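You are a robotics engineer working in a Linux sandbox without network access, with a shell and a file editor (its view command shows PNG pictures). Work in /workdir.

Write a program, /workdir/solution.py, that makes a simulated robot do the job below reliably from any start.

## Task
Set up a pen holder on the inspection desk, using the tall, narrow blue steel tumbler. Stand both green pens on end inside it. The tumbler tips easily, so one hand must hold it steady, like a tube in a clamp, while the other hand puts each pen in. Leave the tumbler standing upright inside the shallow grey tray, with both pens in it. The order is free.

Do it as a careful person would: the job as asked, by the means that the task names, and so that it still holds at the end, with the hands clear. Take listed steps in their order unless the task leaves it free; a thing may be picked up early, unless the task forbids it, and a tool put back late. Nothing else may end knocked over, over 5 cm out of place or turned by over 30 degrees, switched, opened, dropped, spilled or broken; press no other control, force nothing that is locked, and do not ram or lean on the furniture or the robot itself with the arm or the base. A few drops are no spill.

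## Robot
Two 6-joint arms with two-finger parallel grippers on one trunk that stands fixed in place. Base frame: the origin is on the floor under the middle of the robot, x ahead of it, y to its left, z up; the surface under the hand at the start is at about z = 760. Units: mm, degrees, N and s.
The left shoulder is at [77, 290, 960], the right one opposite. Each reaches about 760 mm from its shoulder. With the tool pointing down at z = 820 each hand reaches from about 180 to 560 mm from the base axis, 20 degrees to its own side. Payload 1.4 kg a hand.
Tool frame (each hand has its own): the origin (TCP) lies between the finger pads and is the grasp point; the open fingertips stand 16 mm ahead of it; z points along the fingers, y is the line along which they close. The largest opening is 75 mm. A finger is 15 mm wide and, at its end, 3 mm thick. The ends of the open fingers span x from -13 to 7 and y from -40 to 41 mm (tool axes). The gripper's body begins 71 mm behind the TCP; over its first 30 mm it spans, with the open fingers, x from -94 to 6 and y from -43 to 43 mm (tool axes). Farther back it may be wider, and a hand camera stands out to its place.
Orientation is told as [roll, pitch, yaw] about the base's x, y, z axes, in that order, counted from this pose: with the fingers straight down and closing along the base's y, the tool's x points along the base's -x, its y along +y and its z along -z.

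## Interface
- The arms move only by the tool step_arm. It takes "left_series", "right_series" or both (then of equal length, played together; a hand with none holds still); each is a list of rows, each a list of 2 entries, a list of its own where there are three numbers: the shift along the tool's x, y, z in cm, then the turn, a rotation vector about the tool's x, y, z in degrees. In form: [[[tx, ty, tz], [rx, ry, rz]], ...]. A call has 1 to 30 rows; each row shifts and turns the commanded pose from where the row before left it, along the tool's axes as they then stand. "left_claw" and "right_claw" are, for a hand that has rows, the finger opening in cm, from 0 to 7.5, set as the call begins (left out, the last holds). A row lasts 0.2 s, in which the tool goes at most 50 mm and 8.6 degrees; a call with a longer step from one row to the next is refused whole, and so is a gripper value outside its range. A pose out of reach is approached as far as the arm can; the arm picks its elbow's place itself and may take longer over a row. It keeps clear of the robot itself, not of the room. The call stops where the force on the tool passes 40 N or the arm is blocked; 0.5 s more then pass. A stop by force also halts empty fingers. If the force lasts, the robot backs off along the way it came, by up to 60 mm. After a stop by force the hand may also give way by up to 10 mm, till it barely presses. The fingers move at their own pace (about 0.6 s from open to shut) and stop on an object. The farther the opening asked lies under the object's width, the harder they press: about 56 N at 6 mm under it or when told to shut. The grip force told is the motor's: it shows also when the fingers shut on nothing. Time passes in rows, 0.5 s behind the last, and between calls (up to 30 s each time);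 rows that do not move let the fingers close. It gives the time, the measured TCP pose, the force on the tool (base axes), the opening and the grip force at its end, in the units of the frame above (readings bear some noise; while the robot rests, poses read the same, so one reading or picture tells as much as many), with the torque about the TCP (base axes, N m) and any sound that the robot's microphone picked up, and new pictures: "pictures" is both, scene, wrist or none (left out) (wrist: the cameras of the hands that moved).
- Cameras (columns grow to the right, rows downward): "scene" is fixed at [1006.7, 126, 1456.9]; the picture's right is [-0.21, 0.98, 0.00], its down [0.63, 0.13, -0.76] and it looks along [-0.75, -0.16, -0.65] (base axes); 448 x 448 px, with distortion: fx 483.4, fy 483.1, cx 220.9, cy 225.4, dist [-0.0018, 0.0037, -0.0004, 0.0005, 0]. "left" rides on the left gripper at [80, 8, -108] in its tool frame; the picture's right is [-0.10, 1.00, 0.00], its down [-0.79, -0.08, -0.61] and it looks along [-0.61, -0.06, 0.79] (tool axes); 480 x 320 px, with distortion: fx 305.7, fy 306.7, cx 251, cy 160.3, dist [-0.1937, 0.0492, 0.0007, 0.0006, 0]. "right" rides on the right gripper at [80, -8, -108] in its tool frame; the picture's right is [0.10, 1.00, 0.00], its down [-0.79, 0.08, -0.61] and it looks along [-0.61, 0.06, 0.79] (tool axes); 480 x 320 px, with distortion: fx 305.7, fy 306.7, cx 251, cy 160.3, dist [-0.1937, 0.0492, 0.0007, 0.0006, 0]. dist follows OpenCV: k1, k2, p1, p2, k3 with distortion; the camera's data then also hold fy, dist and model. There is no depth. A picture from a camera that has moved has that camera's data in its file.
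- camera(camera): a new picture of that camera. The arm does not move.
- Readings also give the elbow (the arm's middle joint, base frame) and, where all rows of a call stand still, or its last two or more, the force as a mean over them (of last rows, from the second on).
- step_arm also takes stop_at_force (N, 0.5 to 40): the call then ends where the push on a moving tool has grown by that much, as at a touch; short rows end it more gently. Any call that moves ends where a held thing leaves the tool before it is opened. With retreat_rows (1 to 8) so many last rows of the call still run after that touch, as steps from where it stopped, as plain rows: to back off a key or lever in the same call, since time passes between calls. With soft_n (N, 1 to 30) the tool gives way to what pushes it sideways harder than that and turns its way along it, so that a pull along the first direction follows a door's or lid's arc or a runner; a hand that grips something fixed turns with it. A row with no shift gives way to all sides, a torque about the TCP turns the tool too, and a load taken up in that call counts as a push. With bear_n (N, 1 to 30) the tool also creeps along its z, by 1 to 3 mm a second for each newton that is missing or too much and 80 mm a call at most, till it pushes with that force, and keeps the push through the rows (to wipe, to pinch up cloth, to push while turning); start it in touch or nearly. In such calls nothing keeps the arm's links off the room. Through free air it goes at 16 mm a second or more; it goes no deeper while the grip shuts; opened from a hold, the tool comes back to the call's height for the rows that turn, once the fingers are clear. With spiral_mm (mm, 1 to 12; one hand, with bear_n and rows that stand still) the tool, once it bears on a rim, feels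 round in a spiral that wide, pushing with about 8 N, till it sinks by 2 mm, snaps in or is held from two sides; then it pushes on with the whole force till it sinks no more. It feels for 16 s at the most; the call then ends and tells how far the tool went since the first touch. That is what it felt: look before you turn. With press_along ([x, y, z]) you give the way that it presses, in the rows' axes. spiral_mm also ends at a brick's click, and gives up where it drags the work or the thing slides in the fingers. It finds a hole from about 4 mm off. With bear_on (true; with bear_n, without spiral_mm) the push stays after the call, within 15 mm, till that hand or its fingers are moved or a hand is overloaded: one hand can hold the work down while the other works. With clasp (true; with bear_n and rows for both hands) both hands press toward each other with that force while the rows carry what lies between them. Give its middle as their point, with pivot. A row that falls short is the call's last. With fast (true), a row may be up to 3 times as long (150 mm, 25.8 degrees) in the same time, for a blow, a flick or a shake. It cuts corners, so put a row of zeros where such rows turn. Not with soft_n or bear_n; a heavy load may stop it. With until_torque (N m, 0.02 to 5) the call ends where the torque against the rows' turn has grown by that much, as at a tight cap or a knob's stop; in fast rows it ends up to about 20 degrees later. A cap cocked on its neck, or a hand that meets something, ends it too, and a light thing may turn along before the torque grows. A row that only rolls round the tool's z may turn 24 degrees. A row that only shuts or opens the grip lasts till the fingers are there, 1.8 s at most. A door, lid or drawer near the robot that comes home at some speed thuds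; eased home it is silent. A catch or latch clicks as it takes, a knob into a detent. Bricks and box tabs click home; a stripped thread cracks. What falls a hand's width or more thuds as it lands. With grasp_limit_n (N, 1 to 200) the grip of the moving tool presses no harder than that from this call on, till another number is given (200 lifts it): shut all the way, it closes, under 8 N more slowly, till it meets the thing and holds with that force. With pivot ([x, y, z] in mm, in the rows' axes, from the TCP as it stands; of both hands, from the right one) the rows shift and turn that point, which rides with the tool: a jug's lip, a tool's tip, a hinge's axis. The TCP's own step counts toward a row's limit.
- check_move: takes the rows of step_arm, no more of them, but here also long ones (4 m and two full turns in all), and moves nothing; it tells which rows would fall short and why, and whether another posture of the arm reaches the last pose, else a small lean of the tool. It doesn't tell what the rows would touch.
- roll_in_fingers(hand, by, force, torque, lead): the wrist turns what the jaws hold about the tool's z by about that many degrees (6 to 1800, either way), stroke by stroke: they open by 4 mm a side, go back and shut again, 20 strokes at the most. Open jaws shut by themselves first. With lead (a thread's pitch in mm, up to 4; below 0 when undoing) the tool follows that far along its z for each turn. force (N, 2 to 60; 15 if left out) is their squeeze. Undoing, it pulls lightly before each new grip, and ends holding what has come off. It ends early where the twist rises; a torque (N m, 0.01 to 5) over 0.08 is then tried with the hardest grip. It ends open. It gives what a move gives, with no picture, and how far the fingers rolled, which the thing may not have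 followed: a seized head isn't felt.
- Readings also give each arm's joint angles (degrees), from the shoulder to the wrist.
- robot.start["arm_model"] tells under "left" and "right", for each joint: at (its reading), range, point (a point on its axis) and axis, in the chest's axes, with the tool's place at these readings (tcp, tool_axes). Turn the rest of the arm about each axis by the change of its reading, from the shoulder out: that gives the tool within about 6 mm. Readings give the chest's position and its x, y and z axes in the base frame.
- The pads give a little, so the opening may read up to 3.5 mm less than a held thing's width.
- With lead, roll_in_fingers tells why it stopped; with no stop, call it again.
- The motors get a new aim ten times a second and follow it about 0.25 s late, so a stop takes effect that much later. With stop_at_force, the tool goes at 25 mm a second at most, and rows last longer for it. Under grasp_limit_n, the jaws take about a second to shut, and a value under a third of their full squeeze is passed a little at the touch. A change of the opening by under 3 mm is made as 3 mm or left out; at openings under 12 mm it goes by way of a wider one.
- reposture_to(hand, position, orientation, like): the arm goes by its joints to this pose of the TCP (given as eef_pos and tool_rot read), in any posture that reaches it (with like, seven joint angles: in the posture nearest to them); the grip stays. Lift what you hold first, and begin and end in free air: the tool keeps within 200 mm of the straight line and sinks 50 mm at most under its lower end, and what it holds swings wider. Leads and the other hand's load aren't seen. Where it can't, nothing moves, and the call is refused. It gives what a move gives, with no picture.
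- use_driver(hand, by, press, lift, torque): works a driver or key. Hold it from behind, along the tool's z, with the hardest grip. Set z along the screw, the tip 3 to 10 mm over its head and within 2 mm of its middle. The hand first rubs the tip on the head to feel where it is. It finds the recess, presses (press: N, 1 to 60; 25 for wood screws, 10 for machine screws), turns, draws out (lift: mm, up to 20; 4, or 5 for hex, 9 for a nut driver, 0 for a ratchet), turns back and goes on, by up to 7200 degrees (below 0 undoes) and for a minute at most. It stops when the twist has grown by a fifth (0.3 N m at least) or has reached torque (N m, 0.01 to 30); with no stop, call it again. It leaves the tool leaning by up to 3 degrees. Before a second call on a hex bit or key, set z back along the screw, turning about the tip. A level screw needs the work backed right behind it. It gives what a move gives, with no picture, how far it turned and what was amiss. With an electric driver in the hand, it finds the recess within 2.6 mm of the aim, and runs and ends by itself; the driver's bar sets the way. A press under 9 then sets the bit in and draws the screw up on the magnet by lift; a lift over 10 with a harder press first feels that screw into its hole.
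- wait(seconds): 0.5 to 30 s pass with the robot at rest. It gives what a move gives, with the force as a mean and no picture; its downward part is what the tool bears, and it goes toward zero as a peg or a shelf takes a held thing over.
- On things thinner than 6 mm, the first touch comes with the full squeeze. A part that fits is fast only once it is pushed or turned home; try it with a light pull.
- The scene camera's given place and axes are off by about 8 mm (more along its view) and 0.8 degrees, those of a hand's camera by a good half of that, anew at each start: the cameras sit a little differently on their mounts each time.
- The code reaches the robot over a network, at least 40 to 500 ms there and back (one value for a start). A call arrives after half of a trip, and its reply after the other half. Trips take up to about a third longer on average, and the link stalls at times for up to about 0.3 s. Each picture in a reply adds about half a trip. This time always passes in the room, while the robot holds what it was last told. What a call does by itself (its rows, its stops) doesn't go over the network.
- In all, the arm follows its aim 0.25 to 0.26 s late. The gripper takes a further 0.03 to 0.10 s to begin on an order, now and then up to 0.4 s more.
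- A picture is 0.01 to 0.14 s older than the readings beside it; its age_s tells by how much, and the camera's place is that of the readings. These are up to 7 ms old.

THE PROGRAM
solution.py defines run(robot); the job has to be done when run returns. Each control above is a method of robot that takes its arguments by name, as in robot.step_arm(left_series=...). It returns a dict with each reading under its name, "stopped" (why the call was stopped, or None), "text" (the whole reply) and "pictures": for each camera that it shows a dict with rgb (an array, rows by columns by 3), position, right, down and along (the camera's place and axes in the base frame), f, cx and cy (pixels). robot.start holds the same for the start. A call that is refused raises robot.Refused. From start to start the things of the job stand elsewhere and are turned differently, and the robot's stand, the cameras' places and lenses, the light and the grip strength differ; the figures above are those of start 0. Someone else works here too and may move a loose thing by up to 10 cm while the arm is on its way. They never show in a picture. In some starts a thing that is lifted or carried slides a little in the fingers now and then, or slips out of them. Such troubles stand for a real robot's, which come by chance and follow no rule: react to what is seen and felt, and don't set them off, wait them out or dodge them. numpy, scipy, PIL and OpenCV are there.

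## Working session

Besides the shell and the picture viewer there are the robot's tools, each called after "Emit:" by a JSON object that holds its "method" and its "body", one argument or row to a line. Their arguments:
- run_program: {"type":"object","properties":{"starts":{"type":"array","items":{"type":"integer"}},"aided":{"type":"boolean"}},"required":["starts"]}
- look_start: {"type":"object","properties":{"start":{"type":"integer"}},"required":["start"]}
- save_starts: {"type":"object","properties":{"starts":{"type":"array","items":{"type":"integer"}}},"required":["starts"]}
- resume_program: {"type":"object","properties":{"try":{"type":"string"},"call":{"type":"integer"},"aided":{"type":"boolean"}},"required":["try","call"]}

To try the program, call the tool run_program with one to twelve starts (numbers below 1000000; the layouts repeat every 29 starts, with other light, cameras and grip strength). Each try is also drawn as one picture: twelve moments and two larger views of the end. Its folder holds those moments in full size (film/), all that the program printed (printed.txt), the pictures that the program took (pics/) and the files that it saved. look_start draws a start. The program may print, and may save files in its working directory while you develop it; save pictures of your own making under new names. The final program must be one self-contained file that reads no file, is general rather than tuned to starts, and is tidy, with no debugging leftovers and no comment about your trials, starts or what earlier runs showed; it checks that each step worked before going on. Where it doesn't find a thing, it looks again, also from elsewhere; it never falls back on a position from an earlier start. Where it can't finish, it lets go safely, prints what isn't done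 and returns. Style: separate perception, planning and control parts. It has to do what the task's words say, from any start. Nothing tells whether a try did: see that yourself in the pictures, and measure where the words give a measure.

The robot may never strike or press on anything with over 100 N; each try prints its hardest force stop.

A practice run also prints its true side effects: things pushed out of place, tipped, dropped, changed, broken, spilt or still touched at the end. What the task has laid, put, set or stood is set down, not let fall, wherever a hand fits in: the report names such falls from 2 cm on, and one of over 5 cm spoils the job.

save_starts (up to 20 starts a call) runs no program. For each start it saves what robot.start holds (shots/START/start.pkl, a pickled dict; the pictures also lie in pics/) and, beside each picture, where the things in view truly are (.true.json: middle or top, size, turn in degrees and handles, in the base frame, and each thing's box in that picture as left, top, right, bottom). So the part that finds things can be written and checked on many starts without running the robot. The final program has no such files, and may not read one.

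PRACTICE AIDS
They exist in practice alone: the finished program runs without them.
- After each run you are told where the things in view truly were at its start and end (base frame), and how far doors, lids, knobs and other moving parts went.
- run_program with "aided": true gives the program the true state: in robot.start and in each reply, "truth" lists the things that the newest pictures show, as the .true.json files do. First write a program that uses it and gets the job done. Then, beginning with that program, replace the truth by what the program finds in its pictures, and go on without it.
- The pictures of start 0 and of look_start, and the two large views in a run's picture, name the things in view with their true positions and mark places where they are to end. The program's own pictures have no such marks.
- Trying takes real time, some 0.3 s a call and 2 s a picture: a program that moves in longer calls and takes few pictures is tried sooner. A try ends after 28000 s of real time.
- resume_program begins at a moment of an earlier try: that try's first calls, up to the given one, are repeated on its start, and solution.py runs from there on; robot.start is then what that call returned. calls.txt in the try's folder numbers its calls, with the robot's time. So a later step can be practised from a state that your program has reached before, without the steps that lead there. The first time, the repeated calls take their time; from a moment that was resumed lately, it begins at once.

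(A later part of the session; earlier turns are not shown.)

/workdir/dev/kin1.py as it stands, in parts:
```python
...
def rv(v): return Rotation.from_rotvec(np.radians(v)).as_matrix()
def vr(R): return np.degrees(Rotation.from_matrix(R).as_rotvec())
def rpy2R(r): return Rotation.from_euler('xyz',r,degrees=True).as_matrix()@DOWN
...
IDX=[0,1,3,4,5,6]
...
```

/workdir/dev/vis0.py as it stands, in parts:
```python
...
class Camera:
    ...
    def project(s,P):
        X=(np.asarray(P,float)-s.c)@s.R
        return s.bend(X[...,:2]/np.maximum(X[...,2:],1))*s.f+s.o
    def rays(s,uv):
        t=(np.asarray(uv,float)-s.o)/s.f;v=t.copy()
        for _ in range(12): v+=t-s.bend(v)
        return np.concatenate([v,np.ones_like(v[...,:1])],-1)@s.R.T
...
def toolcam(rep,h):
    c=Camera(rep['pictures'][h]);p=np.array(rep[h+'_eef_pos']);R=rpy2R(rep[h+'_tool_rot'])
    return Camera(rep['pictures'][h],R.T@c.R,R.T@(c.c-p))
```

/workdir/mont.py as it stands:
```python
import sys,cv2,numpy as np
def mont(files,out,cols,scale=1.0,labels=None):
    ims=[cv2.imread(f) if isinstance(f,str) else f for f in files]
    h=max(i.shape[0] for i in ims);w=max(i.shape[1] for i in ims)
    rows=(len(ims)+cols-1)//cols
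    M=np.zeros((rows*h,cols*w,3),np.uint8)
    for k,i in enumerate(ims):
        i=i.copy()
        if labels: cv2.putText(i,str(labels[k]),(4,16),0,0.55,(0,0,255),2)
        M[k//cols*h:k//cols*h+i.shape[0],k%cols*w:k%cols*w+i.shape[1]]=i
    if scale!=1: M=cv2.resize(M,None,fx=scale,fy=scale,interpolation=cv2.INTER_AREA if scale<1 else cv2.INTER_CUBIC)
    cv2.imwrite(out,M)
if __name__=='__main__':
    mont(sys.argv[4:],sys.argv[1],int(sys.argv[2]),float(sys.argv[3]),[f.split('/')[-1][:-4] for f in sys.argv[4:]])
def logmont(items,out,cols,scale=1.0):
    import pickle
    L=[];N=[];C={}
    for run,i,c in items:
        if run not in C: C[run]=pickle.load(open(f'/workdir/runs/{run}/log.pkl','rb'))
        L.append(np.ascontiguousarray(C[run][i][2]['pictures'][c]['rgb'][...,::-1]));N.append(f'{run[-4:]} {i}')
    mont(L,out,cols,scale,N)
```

Emit:
{"method": "run_program", "body": {
  "starts": [2],
  "aided": true
}}

```text
start 2: the program ran to its end; ended at 25 s after 11 calls; force stops 0; side effects: none; picture: runs/005_start2/film.png
truly, at the start (base frame, mm): steel tumbler middle [563.0, 13.0, 850.0], turned 32.0 degrees; pen middle [558.0, -119.0, 765.0], turned -84.0 degrees; pen middle [434.0, -45.0, 765.0], turned 59.0 degrees; sample tray top [490.0, 198.0, 768.0], turned 92.0 degrees; sample tray middle [490.0, 198.0, 780.0], turned 92.0 degrees
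truly, at the end (base frame, mm): steel tumbler middle [563.0, 13.0, 850.0], turned 32.0 degrees; pen middle [558.0, -119.0, 765.0], turned -84.0 degrees; flask top [563.0, 13.0, 768.0], turned 32.0 degrees; pen middle [434.0, -45.0, 765.0], turned 59.0 degrees; sample tray top [490.0, 198.0, 768.0], turned 92.0 degrees; head route card middle [660.0, -50.0, 760.0], turned -87.0 degrees; sample tray middle [490.0, 198.0, 780.0], turned 92.0 degrees; ink pad middle [700.0, 100.0, 768.0], turned -90.0 degrees; rocker switch middle [790.0, -80.0, 774.0], turned -102.0 degrees; ball bearing middle [800.0, -30.0, 764.0], turned -111.0 degrees; carbon brush middle [820.0, -170.0, 767.0], turned -84.0 degrees; ball bearing middle [810.0, 10.0, 764.0], turned -120.0 degrees; cord route card middle [660.0, 280.0, 760.0], turned -90.0 degrees; grey rag middle [732.0, -375.0, 773.0], its own corners [[704.0, -283.0, 761.0], [766.0, -365.0, 762.0], [752.0, -488.0, 764.0], [643.0, -383.0, 762.0]], 38% lying open
truly, parts that move: qc desk right drawer slides from 0 (shut) to 427 (open) mm: 0 at the start, 0 to 0 on the way, 0 at the end
1 l left t 2.9 p [ 399.9  149.4 1077.8] dp [-0.1 -0.6 -2.2] dR [0.8 0.6 0.2] q [ 18.   1.  86.  58.  71. -26.] F [1.9, -2.1, 1.9] w 75.1 0.2 
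l UNREACHABLE [ 35.7   nan   nan   nan  76.2 -31.7]
2 r right t 7.0 p [ 480.9  -88.2 1014.4] dp [ 0.9  1.8 -5.6] dR [-0.7  0.6  0.3] q [ 22.   4. 140. -43.  92.  90.] F [3.4, 2.2, -1.8] w 10.3 0.0 
4 r right t 13.4 p [ 478.8  -92.9 1019.7] dp [-1.2 -2.9 -0.3] dR [0.4 0.1 0.1] q [ 38.   6. 137. -43. 107. -86.] F [-1.2, -2.4, 0.6] w 10.3 0.1 
6 r right t 17.1 p [ 478.4  -90.4 1012.2] dp [-1.6 -0.4 -7.8] dR [-0.8  0.4 -0. ] q [ 30.   0. 133. -32. 100.   1.] F [-1.0, 0.3, -1.3] w 10.3 0.0 
8 r right t 21.1 p [ 480.   -92.7 1021.1] dp [-0.  -2.7  1.1] dR [ 0.6  0.  -0.2] q [ 36.   3. 120.  -2. 104. -81.] F [-3.0, -3.5, -1.2] w 10.3 0.1 
10 r right t 24.9 p [ 478.9  -90.7 1018.9] dp [-1.1 -0.7 -1.1] dR [-0.4 -0.1  0.3] q [ 29.   3. 111.   6.  98.   4.] F [-2.6, -2.4, -1.3] w 10.3 0.1
```

```bash
cd /workdir; python3 -c "
from mont import *
import pickle
L=pickle.load(open('runs/005_start2/log.pkl','rb'))
g=lambda im:cv2.resize((255*(im[...,::-1]/255.)**0.55).astype(np.uint8),None,fx=2,fy=2,interpolation=cv2.INTER_CUBIC)
I=[g(L[i][2]['pictures']['left']['rgb']) for i in (7,11)]+[g(L[i][2]['pictures']['scene']['rgb'][:320]) for i in (2,4)]
mont(I,'pics/m1.png',2)"
```

```text
(no output)
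```

View /workdir/pics/m1.png

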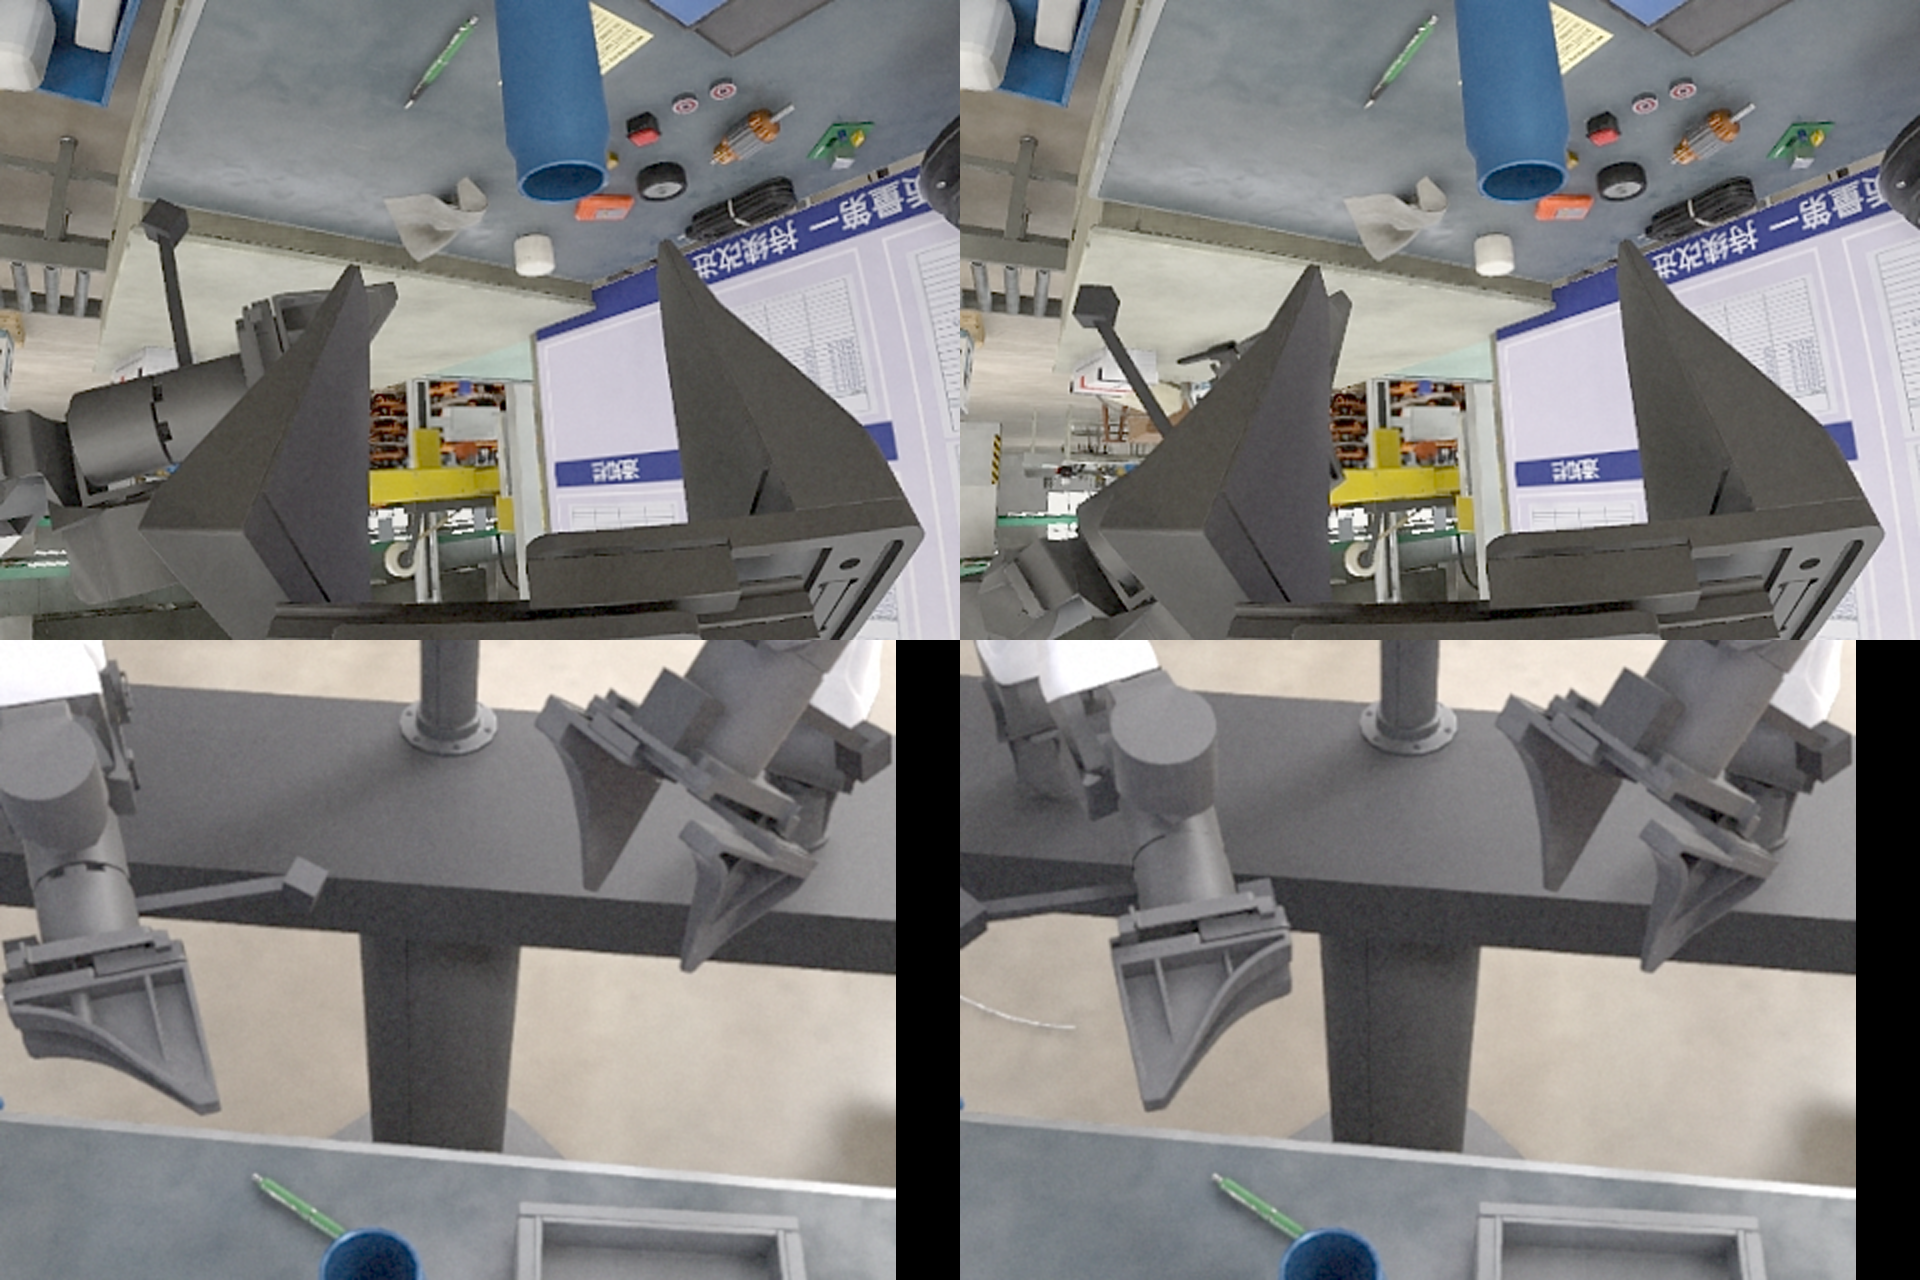

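```bash
cd /workdir/dev && cat > vis1.py <<'E'
from scipy.optimize import least_squares
PROFILE=np.array([[0,30.5],[2,32.8],[6,34],[150,34],[165,29],[180,29]],float)
def unit(v): return v/np.linalg.norm(v,axis=-1,keepdims=True)
def sample(img,uv):
    uv=np.asarray(uv,np.float32);sh=uv.shape[:-1];m=uv.reshape(sh[0],-1,2)
    return cv2.remap(img,m[...,0],m[...,1],cv2.INTER_LINEAR,borderMode=cv2.BORDER_REPLICATE).reshape(sh+img.shape[2:])
def blueness(rgb):
    f=cv2.GaussianBlur(rgb.astype(np.float32),(0,0),0.7)
    return (f[...,2]-f[...,0])/(f[...,2]+f[...,0]+20)
def tumbler_outline(eye,prof=None,step=5):
    """points on the outline seen from eye (tumbler frame), with outward normals"""
    prof=PROFILE if prof is None else prof
    rho,az=np.hypot(*eye[:2]),np.arctan2(eye[1],eye[0]);P=[];T=[]
    for (z0,r0),(z1,r1) in zip(prof[:-1],prof[1:]):
        n=int(np.ceil((z1-z0)/step));t=(np.arange(n)+.5)/n;z=z0+t*(z1-z0);r=r0+t*(r1-r0);k=(r1-r0)/(z1-z0)
        c=(r+k*(eye[2]-z))/rho;ok=abs(c)<1
        for sg in(-1,1):
            a=az+sg*np.arccos(c[ok]);P.append(np.c_[r[ok]*np.cos(a),r[ok]*np.sin(a),z[ok]]);T.append(np.c_[k*np.cos(a),k*np.sin(a),np.ones(len(a))])
    a=az+np.linspace(0,2*np.pi,40,endpoint=False)
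    for z,r in prof:
        P.append(np.c_[r*np.cos(a),r*np.sin(a),np.full(len(a),z)]);T.append(np.c_[-np.sin(a),np.cos(a),0*a])
    P=np.vstack(P);T=np.vstack(T);D=unit(P-eye)
    t=np.geomspace(1,200,24);X=P[:,None]+D[:,None]*np.r_[-t,t][:,None]
    depth=np.minimum(np.interp(X[...,2],prof[:,0],prof[:,1])-np.hypot(X[...,0],X[...,1]),np.minimum(X[...,2],prof[-1,0]-X[...,2]))
    ok=depth.max(1)<0.1
    N=unit(np.cross(D,T));N*=np.sign(np.sum(N*(P-[0,0,1]*np.clip(P[:,2:],25,155)),1))[:,None]
    return P[ok],N[ok]
def find_edges(cam,feat,P,N,reach,hidden=None):
    uv=cam.project(P);n=unit(cam.project(P+N)-uv)
    t=np.arange(-reach-3,reach+3.1,0.5);line=uv[:,None]+n[:,None]*t[:,None]
    f=sample(feat,line);drop=(f[:,:-12]+f[:,3:-9]-f[:,9:-3]-f[:,12:])/2
    k=np.argmax(drop*(1-0.3*abs(t[6:-6])/reach),1);i=np.arange(len(k));strength=drop[i,k]
    col=sample(cam.rgb.astype(np.float32),line);col=np.sqrt(col+10)
    g=np.linalg.norm(col[:,2:]-col[:,:-2],axis=-1)
    idx=(k+5)[:,None]+np.arange(-4,5);w=g[i[:,None],idx]**4*np.hanning(11)[1:-1]+1e-9
    off=(w*t[idx+1]).sum(1)/w.sum(1)
    hit=uv+n*off[:,None];H,W=feat.shape
    seen=(uv>3).all(1)&(uv<[W-4,H-4]).all(1)&((P-cam.c)@cam.R[:,2]>0.6*np.linalg.norm(P-cam.c,axis=1))
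    if hidden is not None: seen&=sample(hidden,uv[:,None])[:,0]==0
    return hit,n,strength,seen,f[i,k]
def fit_tumbler(cam,foot,R,sig_p,sig_r,hidden=None,prof=None,reaches=(25,12,6,3,3),dbg=None):
    feat=blueness(cam.rgb);x=np.zeros(5);mid=np.array([0,0,120.])
    sig=np.r_[sig_p,sig_r,sig_r]
    def pose(x):
        Q=R@rv([x[3],x[4],0]);return foot+R@mid+x[:3]-Q@mid,Q
    for reach in reaches:
        o,Q=pose(x);P,N=tumbler_outline(Q.T@(cam.c-o),prof)
        hit,n,st,seen,inner=find_edges(cam,feat,o+P@Q.T,N@Q.T,reach,hidden)
        ok=seen&(st>0.06)
        def res(x):
            o,Q=pose(x);e=np.sum((cam.project(o+P[ok]@Q.T)-hit[ok])*n[ok],1);s=max(reach/5,.7)
            return np.r_[np.sign(e)*np.sqrt(np.log1p((e/s)**2)),x/sig]
        x=least_squares(res,x,max_nfev=12).x
    o,Q=pose(x);e=np.sum((cam.project(o+P@Q.T)-hit)*n,1)
    if dbg is not None: dbg.update(P=P,hit=hit,n=n,e=e,ok=ok,uv=cam.project(o+P@Q.T),seen=seen)
    return o,Q,np.sum(ok&(abs(e)<1.2))/max(seen.sum(),1),np.sum(ok&(abs(e)<1.2))
def draw(cam,d,sc=2):
    im=cv2.resize((255*(cam.rgb[...,::-1]/255.)**0.7).astype(np.uint8),None,fx=sc,fy=sc,interpolation=cv2.INTER_CUBIC)
    for u,h,ok,e in zip(d['uv'],d['hit'],d['ok'],d['e']):
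        if abs(u).max()<2000: cv2.circle(im,tuple(((u+.5)*sc-.5).round().astype(int).tolist()),1,(0,255,0) if ok and abs(e)<1.2 else (0,0,255),-1)
    return im
E
cat > t2.py <<'E'
import sys,time;sys.path.append('..');from mont import mont
for f in('kin1','vis0','vis1'): exec(open(f+'.py').read())
I=[];E=[]
for run in['004_start10','004_start0','004_start15']:
    L=pickle.load(open(f'../runs/{run}/log.pkl','rb'))
    T=np.array([t for t in L[0][2]['truth'] if t['name']=='steel tumbler'][0]['centre'])-[0,0,90]
    for i in range(3,12):
        r=L[i][2]
        if 'left' not in r['pictures']: continue
        cam=Camera(r['pictures']['left']);d={};t=time.time()
        o,Q,q,n=fit_tumbler(cam,T,np.eye(3),[20]*3,6,dbg=d,reaches=(40,25,12,6,3,3))
        p=np.array(r['left_eef_pos']);R=rpy2R(r['left_tool_rot'])
        print(run,i,'dpos@120',o+Q@[0,0,120]-T-[0,0,120],'tilt',vr(Q),'tool',R.T@vr(Q),round(q,2),n,round(time.time()-t,2),np.array(r['left_joint angles'])[IDX].round())
        if i in(3,4,8,10): I.append(draw(cam,d,1.3))
        E.append(np.c_[d['P'][:,2],d['e']*np.linalg.norm(o+d['P']@Q.T-cam.c,axis=1)/305,np.hypot(d['P'][:,0],d['P'][:,1])][d['ok']])
mont(I,'../pics/m1.png',3)
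E=np.vstack(E)
for z in np.unique(E[:,0].round()):
    m=E[:,0].round()==z;print(int(z),m.sum(),np.median(E[m,1]).round(2),end=' | ')
E
python3 t2.py
```

```text
004_start10 3 dpos@120 [  5.4 -21.5   6.3] tilt [ 0.8 -1.8  0. ] tool [-1.8 -0.1  0.7] 1.0 120 0.04 [ 30.  15.  82.  66.  80. -32.]
004_start10 4 dpos@120 [  3.  -14.5  15.8] tilt [ 4.  -0.7  0. ] tool [-1.9  3.3  1.5] 0.82 98 0.05 [ 24.   3. 118.  26.  66. -32.]
004_start10 5 dpos@120 [-2.2 -9.3 19.7] tilt [-2.7 -3.7  0. ] tool [-1.1 -4.1  1.8] 0.88 83 0.05 [ 19.   2. 140. -12.  52. -27.]
004_start10 6 dpos@120 [-7.5 -2.7 16.8] tilt [-2. -4.  0.] tool [-0.5 -3.6  2.6] 0.96 71 0.04 [ 13.  15. 155. -65.  41. -12.]
004_start10 7 dpos@120 [-9.3 -5.3 16. ] tilt [-2.8 -4.   0. ] tool [-0.4 -4.3  2.3] 0.91 69 0.05 [ 18.  18. 152. -66.  45. -10.]
004_start10 8 dpos@120 [-9.9 -5.2 15.9] tilt [-0.6 -2.9  0. ] tool [-0.4 -1.8  2.3] 0.82 61 0.05 [ 21.  20. 148. -65.  48.  -9.]
004_start10 9 dpos@120 [-7.1 -8.3 17.8] tilt [-3.6 -4.   0. ] tool [-0.6 -5.   1.9] 0.93 77 0.04 [ 23.  14. 142. -40.  52. -16.]
004_start10 10 dpos@120 [ -5.  -10.3  16.8] tilt [-3.8 -3.9  0. ] tool [-0.9 -5.1  1.5] 0.97 94 0.04 [ 26.  12. 129.  -9.  60. -23.]
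004_start10 11 dpos@120 [  1.6 -12.8  17.7] tilt [-1.  -3.1  0. ] tool [-1.3 -2.3  1.9] 0.94 81 0.05 [ 20.  -2. 132.   4.  56. -29.]
004_start0 3 dpos@120 [-11.   -2.6  -6.8] tilt [3.8 1.3 0. ] tool [-0.1  4.   0. ] 0.93 113 0.04 [ 35.   1.  98.  64.  79. -33.]
004_start0 4 dpos@120 [-7.6 -3.9 -4.3] tilt [2.3 0.6 0. ] tool [-0.2  2.3  0.1] 0.97 103 0.04 [ 27. -11. 131.  30.  64. -36.]
004_start0 5 dpos@120 [-5.9 -4.3 -5.1] tilt [0.8 0.3 0. ] tool [ 0.   0.8 -0. ] 0.96 78 0.04 [ 20. -12. 152.  -6.  48. -32.]
004_start0 6 dpos@120 [-2.4 -5.  -5.7] tilt [2.7 1.2 0. ] tool [ 0.1  2.9 -0.2] 0.9 60 0.05 [ 12.   5. 168. -64.  33. -16.]
004_start0 7 dpos@120 [-4.2 -3.8 -6.6] tilt [1.1 0.1 0. ] tool [-0.   1.1  0.2] 0.97 64 0.04 [ 18.   8. 165. -67.  39. -13.]
004_start0 8 dpos@120 [-4.1 -4.4 -6.8] tilt [0.9 0.  0. ] tool [-0.   0.9  0.3] 0.94 62 0.04 [ 23.  11. 162. -68.  43. -11.]
004_start0 9 dpos@120 [-5.5 -4.7 -4.5] tilt [ 0.8 -0.1  0. ] tool [-0.1  0.7  0.3] 0.97 70 0.04 [ 26.   2. 156. -40.  48. -19.]
004_start0 10 dpos@120 [-7.  -4.8 -3. ] tilt [0.7 0.  0. ] tool [-0.1  0.7  0.2] 0.98 80 0.04 [ 30.  -1. 143.  -8.  57. -26.]
004_start0 11 dpos@120 [-6.2 -4.  -5. ] tilt [1.9 0.5 0. ] tool [-0.1  1.9  0.1] 0.95 70 0.04 [ 22. -17. 143.  10.  52. -33.]
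004_start15 3 dpos@120 [ -1.7 -16.9  -3.5] tilt [1.  1.8 0. ] tool [ 1.1  1.7 -0.4] 0.99 121 0.04 [ 30.  15.  83.  66.  80. -32.]
004_start15 4 dpos@120 [-1.5 -8.1  6.2] tilt [1.4 2.2 0. ] tool [ 1.   2.2 -0.8] 0.75 95 0.06 [ 24.   2. 119.  26.  66. -33.]
004_start15 5 dpos@120 [-2.  -8.6  9.2] tilt [-2.   0.7  0. ] tool [ 0.7 -1.5 -1.3] 0.94 83 0.04 [ 19.   1. 141. -11.  52. -27.]
004_start15 6 dpos@120 [-6.8 -1.8  6. ] tilt [-1.7  0.2  0. ] tool [ 0.1 -1.5 -0.9] 0.97 69 0.04 [ 13.  15. 156. -65.  40. -12.]
004_start15 7 dpos@120 [-7.9 -3.   5.1] tilt [-1.5  0.6  0. ] tool [ 0.2 -1.1 -1.1] 0.96 66 0.04 [ 18.  17. 152. -66.  44. -11.]
004_start15 8 dpos@120 [-7.9 -3.2  4.5] tilt [-1.9  0.4  0. ] tool [ 0.2 -1.5 -1.2] 0.93 64 0.04 [ 21.  20. 148. -65.  48.  -9.]
004_start15 9 dpos@120 [-6.4 -5.1  7. ] tilt [-3.9 -0.1  0. ] tool [ 0.6 -3.6 -1.5] 0.99 77 0.04 [ 23.  14. 143. -40.  52. -16.]
004_start15 10 dpos@120 [-4.7 -6.9  6.6] tilt [-4.1  0.1  0. ] tool [ 1.1 -3.6 -1.5] 0.97 86 0.04 [ 27.  11. 130. -10.  60. -23.]
004_start15 11 dpos@120 [ -1.7 -10.4   7.4] tilt [-0.8  1.3  0. ] tool [ 0.8 -0.2 -1.2] 0.94 75 0.05 [ 20.  -2. 132.   4.  56. -28.]
0 14 -0.47 | 1 4 -0.46 | 2 74 -0.13 | 4 12 -0.16 | 6 37 0.39 | 8 16 0.55 | 13 17 0.36 | 18 18 0.18 | 23 21 0.07 | 28 22 0.05 | 33 26 0.05 | 38 28 0.08 | 43 31 0.1 | 48 33 0.11 | 53 37 0.13 | 58 42 0.23 | 63 45 0.12 | 68 47 0.13 | 73 51 0.06 | 78 54 0.09 | 83 54 0.05 | 88 54 0.12 | 93 54 -0.02 | 98 54 0.01 | 103 54 0.01 | 108 53 -0.08 | 113 54 -0.09 | 118 54 -0.1 | 123 54 -0.13 | 128 54 -0.12 | 133 54 -0.12 | 138 54 -0.09 | 143 54 -0.07 | 148 54 -0.07 | 150 88 0.03 | 152 54 0.03 | 158 54 0.51 | 162 54 0.37 | 165 22 -0.31 | 168 54 -0.19 | 172 54 -0.1 | 178 54 -0.02 | 180 531 0.0 | 
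```

View /workdir/pics/m1.png

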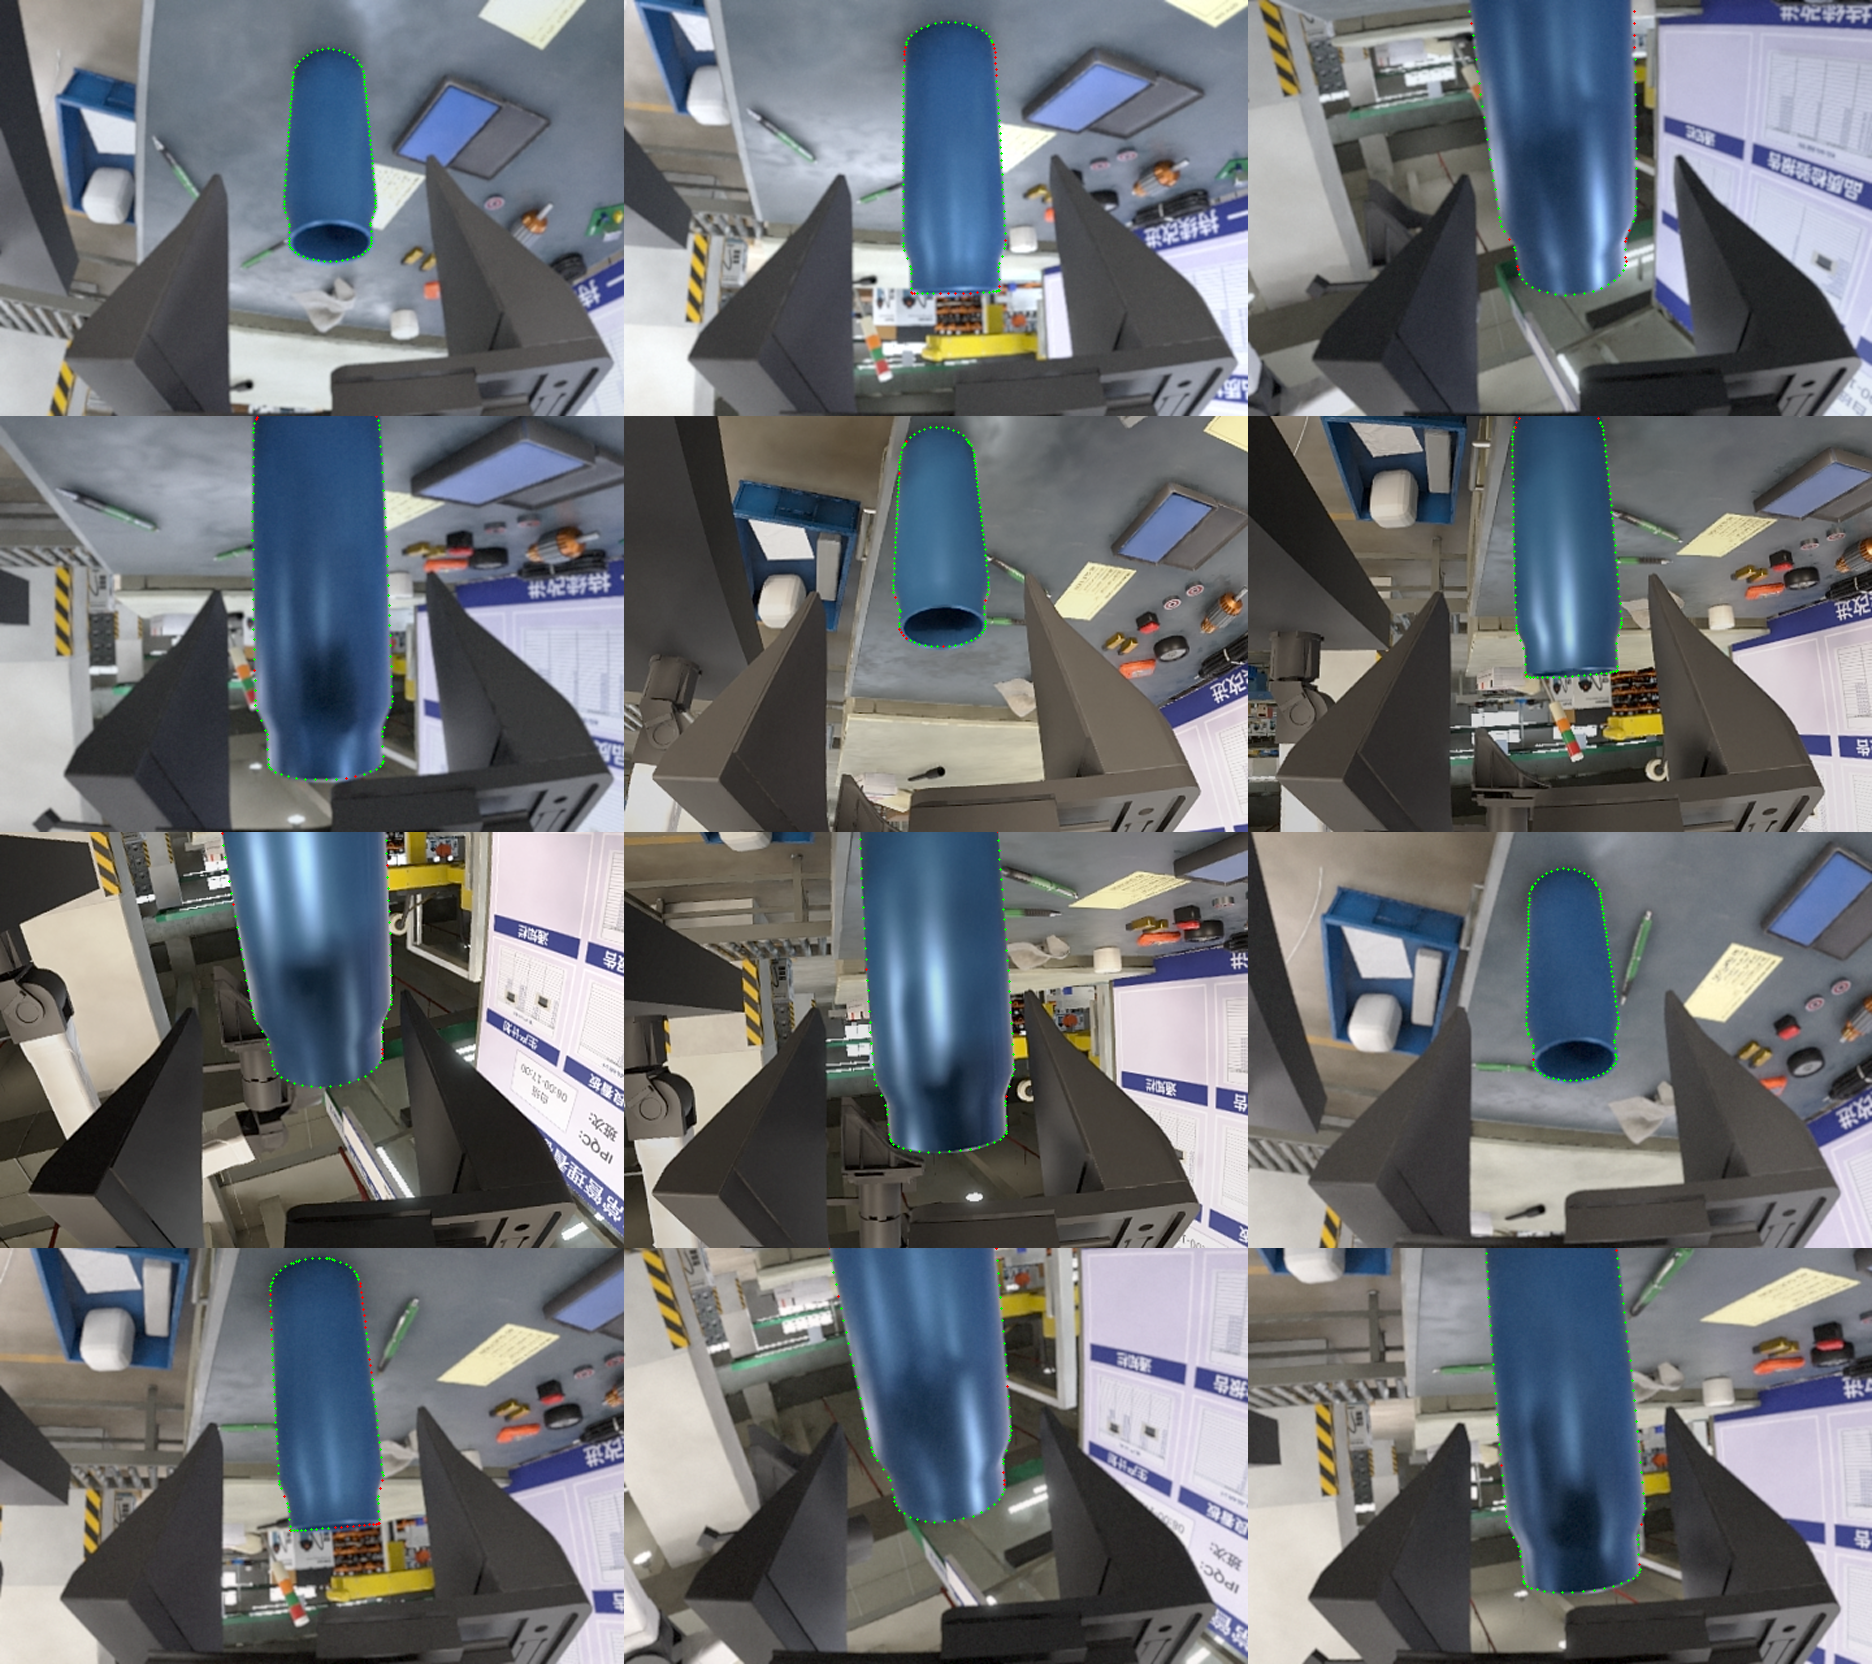

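```bash
cd /workdir/dev && cat > t3.py <<'E'
import sys,time,json;sys.path.append('..');from mont import mont
for f in('kin1','vis0','vis1'): exec(open(f+'.py').read())
V=[]
for run in['004_start10','004_start0','004_start15']:
    L=pickle.load(open(f'../runs/{run}/log.pkl','rb'))
    T=np.array([t for t in L[0][2]['truth'] if t['name']=='steel tumbler'][0]['centre'])-[0,0,90]
    V+=[(Camera(L[i][2]['pictures']['left']),T,6,20,'w') for i in range(3,12)]
for s in range(40):
    d=pickle.load(open(f'../shots/{s}/start.pkl','rb'))
    T=np.array([t for t in json.load(open(f'../shots/{s}/pics/000_scene.true.json'))['things'] if t['name']=='steel tumbler'][0]['centre'])-[0,0,90]
    V.append((Camera(d['pictures']['scene']),T,0.6,12,'s'))
def ev(prof,show=False):
    out=[];tl=[]
    for cam,T,sr,sp,k in V:
        d={};o,Q,q,n=fit_tumbler(cam,T,np.eye(3),[sp]*3,sr,prof=prof,dbg=d,reaches=(40,25,12,6,3,3) if k=='w' else (14,6,3,3))
        out.append((cam,T,sr,sp,o,Q,d,k))
        if show: print(k,(o+Q@[0,0,90]-T-[0,0,90]),vr(Q)@cam.R[:,0].round(2),round(q,2),end=' || ' if len(out)%3 else '\n')
    return out
def mk(p): return np.array([[0,p[0]],[2,p[1]],[7,p[2]],[25,p[3]],[80,p[4]],[p[5],p[6]],[p[7],p[8]],[180,p[9]]])
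def rayres(prof,eye,D):
    t0=-(eye[:2]*D[:,:2]).sum(1)/(D[:,:2]**2).sum(1)
    t=t0[:,None]+np.linspace(-48,48,65);X=eye+D[:,None]*t[...,None];q=np.stack([X[...,2],np.hypot(X[...,0],X[...,1])],-1)
    poly=np.vstack([[0,-5],prof,[180,-5]]);a,b=poly[:-1],poly[1:]
    u=np.clip(((q[...,None,:]-a)*(b-a)).sum(-1)/((b-a)**2).sum(-1),0,1);dist=np.linalg.norm(q[...,None,:]-a-u[...,None]*(b-a),axis=-1).min(-1)
    ins=(q[...,0]>0)&(q[...,0]<180)&(q[...,1]<np.interp(q[...,0],prof[:,0],prof[:,1]))
    return np.where(ins,-dist,dist).min(1)*1
p=np.array([30.5,32.8,33.8,34,34,150,34,165,29,29.])
for it in range(3):
    O=ev(mk(p));H=np.zeros((10,10));g=np.zeros(10)
    for cam,T,sr,sp,o,Q,d,k in O:
        m=d['ok']&(abs(d['e'])<1.5)&~((d['P'][:,2]==180)&(abs((Q.T@(cam.c-o))[2]-180)<25));D=unit(cam.rays(d['hit'][m]));s=cam.f[0]/np.linalg.norm(cam.c-o-[0,0,120])/.5
        def r(p,x):
            Q2=Q@rv([x[3],x[4],0]);o2=o+x[:3]+(Q-Q2)@[0,0,120]
            return np.r_[rayres(mk(p),Q2.T@(cam.c-o2),D@Q2)*s,vr(Q2)[:2]/sr*3,(o2-T)/sp*3]
        r0=r(p,np.zeros(5));Jx=np.array([(r(p,np.eye(5)[i]*.1)-r0)/.1 for i in range(5)]).T;Jp=np.array([(r(p+np.eye(10)[i]*.1,np.zeros(5))-r0)/.1 for i in range(10)]).T
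        Pj=np.eye(len(r0))-Jx@np.linalg.pinv(Jx);H+=Jp.T@Pj@Jp;g+=Jp.T@Pj@r0
    p=p-np.linalg.solve(H+np.eye(10),g);print(p.round(2).tolist())
ev(mk(p),True)
E
time python3 t3.py
```

```text
[28.99, 32.26, 33.08, 33.25, 33.49, 149.73, 33.9, 163.86, 29.0, 28.97]
[21.11, 31.78, 32.77, 32.92, 33.2, 149.7, 33.79, 163.23, 28.86, 29.0]
[31.57, 31.55, 32.64, 32.77, 33.04, 149.87, 33.68, 162.95, 28.79, 29.01]
w [  4.6 -17.2   8.9] -1.3605495643024934 0.99 || w [  2.3 -10.2  17.2] 2.0829800126610936 0.93 || w [-2.7 -5.  17.7] -1.8641029577591957 0.95
w [-7.5  1.7 14.6] -0.8288939841767173 0.96 || w [-8.9 -2.6 14. ] -2.3717106232506553 0.92 || w [-10.   -1.3  14.3] 0.717473910740441 0.81
w [-6.7 -6.  16.4] -2.318493032065053 0.92 || w [-4.7 -8.2 15.8] -2.5088665289182908 0.94 || w [ 0.8 -7.6 16.6] 0.18605867280054003 0.94
w [-12.4   2.9  -4.2] 2.631419667586891 0.9 || w [-9.5  2.9 -3.4] 4.323089885401045 0.99 || w [-7.7  1.8 -6.5] 2.8127704588471945 0.99
w [-4.3  1.7 -6.4] 6.702582207332206 0.9 || w [-5.6  1.3 -8.2] 3.0400186045839996 0.99 || w [-5.3  0.6 -7.9] 3.649776636585932 0.93
w [-6.7  0.  -5.8] 3.064039714947079 0.97 || w [-8.2  0.2 -4.1] 2.838962190925401 0.96 || w [-8.1  2.7 -5.8] 3.375776630703383 0.95
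w [ -4.1 -12.3  -0.7] 0.034713924589263895 0.98 || w [-3.2 -6.4  6.6] 1.2520592969656605 0.88 || w [-4.7 -4.1  7.6] 0.8449940239736281 0.98
w [-8.9  2.2  4. ] 0.660603173801514 0.97 || w [-10.1   1.1   3.4] 1.6050971773620315 0.95 || w [-9.7 -0.1  2.9] 0.6932279952566706 0.93
w [-8.1 -2.9  5.1] -1.4835527115564477 0.99 || w [-6.6 -4.6  5.2] -1.4668377760386784 0.98 || w [-4.7 -5.2  6.4] 1.8913063266224044 0.91
s [23.8 10.8  0.2] -0.2656370622171052 0.98 || s [-10.2   4.8  -2. ] -0.16443363954394988 1.0 || s [ -1.1 -11.8  -2.5] 0.3670000091639907 0.95
s [ 1.3 16.1 -3.8] -0.12885891589369347 0.95 || s [  4.6 -13.2 -11.1] 0.2096053637602177 0.86 || s [  8.7 -13.3   2.5] 0.11031983772652412 0.93
s [14.6  9.4  7.1] 0.3214507541913367 0.92 || s [ 0.3  1.3 -1.7] 0.7814927310825305 0.93 || s [ -6.8 -14.6 -17.6] -0.049811717991907624 0.95
s [4.2 1.  2.5] -0.23785946505941938 0.96 || s [ -7.6 -11.6  -5.3] 0.15044222818523156 0.96 || s [ 3.8 -4.7  3.4] 0.36273462498612863 0.94
s [ 1.4 -0.1 21.5] 0.14737537835828954 0.97 || s [-6.8 -5.6 -2.4] -0.22308538591271396 0.92 || s [ 0.2  2.  -7.9] -0.04297070603598919 0.98
s [ 1.7  0.6 -3.3] 0.09059326743212526 0.98 || s [11.9 -4.3  3.5] -0.11204198255419831 0.95 || s [ -5.9  -0.7 -14. ] 0.046426271235314884 0.94
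s [-3.1 -2.8 -7.4] -0.20460537535464557 0.94 || s [ 22.4 -12.5   0.5] -0.6127890439867713 0.91 || s [ 9.8  7.6 -3.5] -0.036981165384774126 0.97
s [ 7.1  2.6 10.6] 0.022702283071728807 0.99 || s [  2.2  -8.4 -13.5] -0.17477910739842925 0.98 || s [-10.9   3.1 -15.2] 0.5396860479864933 0.95
s [-11.2   0.4 -10.7] 0.19414587198384642 0.95 || s [ 13.6   0.2 -14.8] -0.01727034419087757 0.96 || s [-3.9  7.7  0.6] 0.11049604735637186 0.98
s [3.8 2.4 3.7] -0.036521598390328126 0.95 || s [-12.9 -12.4  -3.5] 0.8181129526855216 0.96 || s [  4.5 -13.3 -10.7] 0.12587669118093836 0.97
s [ 6.6 -1.5 -3.8] 0.33847294393487604 1.0 || s [-1.9 -3.1  0.7] -0.08297518816891278 0.97 || s [10.9 -1.9  0.6] 0.6141126896354847 0.92
s [ 2.4 -4.8 18.2] 0.4682624648291969 0.98 || s [16.4 -6.7  8.3] 0.7578368350719712 0.93 || s [8.4 2.8 3. ] -0.2850423835995707 0.98
s [-23.1  -0.2  -6.3] 0.41327482899861834 0.94 || s [  6.7   1.7 -13.4] -0.31627303783328903 0.94 || s [ 5.8  4.  -2.9] -0.33924261680775236 0.94
s [ 0.7 -6.4 -5.4] 0.7679705391360597 0.95 || 
real	0m28.626s
user	0m27.944s
sys	0m0.412s
```

```bash
cd /workdir/dev && sed -i 's/^PROFILE=.*/PROFILE=np.array([[0,29.5],[2,31.7],[7,32.8],[80,33.3],[150,33.9],[163,28.9],[180,29]],float)/' vis1.py && cat > vis2.py <<'E'
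FZ=np.array([15,5,-5,-15,-30,-42.])
FING=np.array([[3,4.8,6.8,10,16,21],[-2,-9,-15,-21,-32,-44.]])
def finger_outline(w,F=None):
    F=FING if F is None else F
    z=np.arange(13,-42,-2.5);P=[];N=[]
    t=np.interp(-z,-FZ,F[0]);x=np.interp(-z,-FZ,F[1]);zi=z>-31
    for s in(-1,1):
        P+=[np.c_[6.5+0*z,s*(w/2+t),z],np.c_[x,s*w/2+0*z,z][zi],[[6.5,s*(w/2+1.5),16]]*5]
        N+=[[[0,s,0]]*len(z),[[0,-s,0]]*zi.sum(),[[.7,0,.7]]*5]
    T=np.vstack([np.gradient(p,axis=0) if len(p)>5 else [[0,1,0]]*5 for p in map(np.array,P)])
    return np.vstack(P),np.vstack(N),T
def normals2(cam,P,N,T):
    uv=cam.project(P);t=unit(cam.project(P+T*.1)-uv);n=t[:,::-1]*[1,-1]
    return uv,n*np.sign(np.sum(n*(cam.project(P+N)-uv),1))[:,None]
def fit_fingers(cam,w,F=None,dbg=None):
    P,N,T=finger_outline(w,F);uv,n=normals2(cam,P,N,T)
    col=np.sqrt(cv2.GaussianBlur(cam.rgb.astype(np.float32),(0,0),0.8)+5)
    t=np.arange(-32,32.1,.5);c=sample(col,uv[:,None]+n[:,None]*t[:,None])
    d=c[:,3:]-c[:,:-3];g=np.linalg.norm(d,axis=-1)*np.where(d.sum(-1)>0,1,.6);t=(t[3:]+t[:-3])/2
    rot=lambda x:Camera(cam.pic,rv(x[3:])@cam.R,cam.c+x[:3])
    J=np.array([np.sum((rot(e*.1).project(P)-uv)*n,1)/.1 for e in np.eye(6)]).T
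    G=np.stack(np.meshgrid(*[np.arange(-9,9.1,.75)]*3),-1).reshape(-1,3)
    gs=cv2.GaussianBlur(np.minimum(g,2).astype(np.float32),(0,0),sigmaX=1.5,sigmaY=.01);i=np.arange(len(P))
    k=np.clip(np.round((G@J[:,:3].T-t[0])*2).astype(int),0,len(t)-1)
    x=np.r_[G[np.argmax(gs[i,k].sum(1))],0,0,0]
    for reach in(3,2,1.5):
        cur=np.sum((rot(x).project(P)-uv)*n,1)
        wgt=g**4*np.exp(-((t-cur[:,None])/reach)**4)+1e-9;off=(wgt*t).sum(1)/wgt.sum(1)
        ok=wgt.max(1)>0.3**4
        x=least_squares(lambda x:np.r_[(np.sum((rot(x).project(P)-uv)*n,1)-off)[ok],x[:3]/2,x[3:]/0.1],x,loss='soft_l1',f_scale=.7).x
    e=np.sum((rot(x).project(P)-uv)*n,1)-off
    if dbg is not None: dbg.update(P=P,hit=uv+n*off[:,None],n=n,e=e,ok=ok,uv=rot(x).project(P),J=J)
    return x,np.mean(ok&(abs(e)<0.8))
E
cat > t4.py <<'E'
import sys,time,json;sys.path.append('..');from mont import mont
for f in('kin1','vis0','vis1','vis2'): exec(open(f+'.py').read())
V=[]
for s in range(40):
    d=pickle.load(open(f'../shots/{s}/start.pkl','rb'))
    V+=[(toolcam(d,h),75,f'{s}{h}') for h in('left','right')]
W=[]
for run in['004_start10','004_start0','004_start15']:
    L=pickle.load(open(f'../runs/{run}/log.pkl','rb'))
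    W+=[(toolcam(L[i][2],'right'),L[i][2]['right_grip_width'],f'{run} {i}') for i in (16,18,26,27,28,29)]
F=FING.copy()
for it in range(4):
    A=[];B=[];X=[]
    for cam,w,nm in V+W:
        d={};x,q=fit_fingers(cam,w,F,d);c=Camera(cam.pic,rv(x[3:])@cam.R,cam.c+x[:3]);X.append(np.r_[x,q])
        f=lambda F:np.sum((c.project(finger_outline(w,F)[0])-d['hit'])*d['n'],1)
        r=f(F);m=d['ok']&(abs(r)<1.5);Jp=np.array([(f(F+.1*e.reshape(2,6))-r)/.1 for e in np.eye(12)]).T
        Jx=np.vstack([d['J'][m],np.diag([.3]*3+[3]*3)]);Jp=np.vstack([Jp[m],np.zeros((6,12))]);r=np.r_[r[m],x*np.r_[[.3]*3,[3]*3]]
        Pj=np.eye(len(r))-Jx@np.linalg.pinv(Jx);A.append(Pj@Jp);B.append(Pj@r)
    A=np.vstack(A);B=np.concatenate(B);F=F-np.linalg.solve(A.T@A+np.eye(12),A.T@B).reshape(2,6)
    X=np.array(X);print(F.round(1).tolist(),X[:80].mean(0).round(2).tolist(),X[:80].std(0).round(2).tolist(),np.sort(X[:,6])[:6].round(2).tolist())
for (cam,w,nm),x in zip(W,X[80:]): print(nm,w,x[:3],x[3:].round(2).tolist(),x[6].round(2))
print(np.abs(X[:80,:3]).max(0))
I=[]
for k in np.argsort(X[:,6])[:6]:
    cam,w,nm=(V+W)[k];d={};fit_fingers(cam,w,F,d);I.append(draw(cam,d,1.3))
mont(I,'../pics/m1.png',3)
E
time python3 t4.py
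```

```text
[[2.8, 4.8, 6.6, 9.5, 15.7, 20.6], [-3.1, -11.7, -18.8, -25.3, -35.5, -44.0]] [2.03, 0.79, -3.0, -0.03, -0.08, 0.01, 0.73] [4.04, 2.91, 4.71, 0.22, 0.19, 0.15, 0.08] [0.46, 0.46, 0.53, 0.57, 0.58, 0.61]
[[2.7, 4.7, 6.5, 9.3, 15.6, 20.5], [-4.5, -13.9, -21.0, -27.3, -37.2, -44.0]] [0.86, 0.72, -0.69, -0.02, -0.02, -0.01, 0.86] [4.25, 2.81, 4.51, 0.19, 0.11, 0.11, 0.09] [0.44, 0.47, 0.63, 0.68, 0.7, 0.71]
[[2.6, 4.7, 6.4, 9.2, 15.6, 20.5], [-5.5, -15.0, -21.9, -28.1, -38.0, -44.0]] [0.14, 0.73, 0.81, -0.02, -0.0, -0.01, 0.88] [4.29, 2.77, 4.41, 0.17, 0.1, 0.11, 0.09] [0.43, 0.46, 0.58, 0.61, 0.68, 0.7]
[[2.7, 4.6, 6.4, 9.3, 15.6, 20.5], [-6.1, -15.4, -22.3, -28.5, -38.3, -44.0]] [-0.17, 0.74, 1.51, -0.02, 0.01, -0.0, 0.88] [4.34, 2.75, 4.37, 0.17, 0.09, 0.12, 0.1] [0.4, 0.46, 0.56, 0.61, 0.67, 0.68]
004_start10 16 75.0 [-0.8  3.1  3.9] [0.04, 0.03, -0.07, 0.86] 0.86
004_start10 18 75.0 [-0.7  2.9  3.8] [0.09, 0.04, -0.1, 0.93] 0.93
004_start10 26 75.0 [-0.7  3.4  3.9] [0.09, 0.06, -0.21, 0.88] 0.88
004_start10 27 49.9 [-1.1  3.5  4.8] [0.04, 0.1, -0.04, 0.89] 0.89
004_start10 28 30.1 [-1.5  3.3  5.6] [0.03, 0.12, 0.0, 0.86] 0.86
004_start10 29 9.9 [-4.5  3.4  8.9] [0.01, 0.51, 0.01, 0.68] 0.68
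004_start0 16 75.0 [-6.1  3.7  3.6] [-0.3, 0.06, 0.01, 0.92] 0.92
004_start0 18 75.0 [-6.8  3.7  3.1] [-0.3, 0.04, 0.0, 0.88] 0.88
004_start0 26 75.0 [-6.6  4.   3.4] [-0.11, 0.06, -0.0, 0.83] 0.83
004_start0 27 50.0 [-7.2  4.   4.5] [-0.19, 0.03, 0.03, 0.88] 0.88
004_start0 28 30.0 [-9.4  4.2  7.6] [-0.07, 0.69, 0.04, 0.91] 0.91
004_start0 29 10.0 [-10.    4.4   9.9] [-0.15, 0.03, 0.08, 0.61] 0.61
004_start15 16 75.0 [8.6 1.5 3.6] [-0.02, 0.02, -0.02, 0.92] 0.92
004_start15 18 75.0 [9.2 1.4 3.5] [-0.02, 0.02, -0.03, 0.81] 0.81
004_start15 26 75.0 [8.7 1.2 3.6] [-0.0, 0.01, -0.05, 0.84] 0.84
004_start15 27 50.0 [8.  1.4 4.5] [-0.03, 0.03, -0.04, 0.82] 0.82
004_start15 28 30.0 [6.7 1.6 6.3] [-0.04, 0.05, -0.05, 0.76] 0.76
004_start15 29 10.1 [4.2 1.8 8.8] [-0.03, 0.27, -0.03, 0.67] 0.67
[10.8  9.5  9.7]
real	0m14.122s
user	0m25.032s
sys	0m1.174s
```

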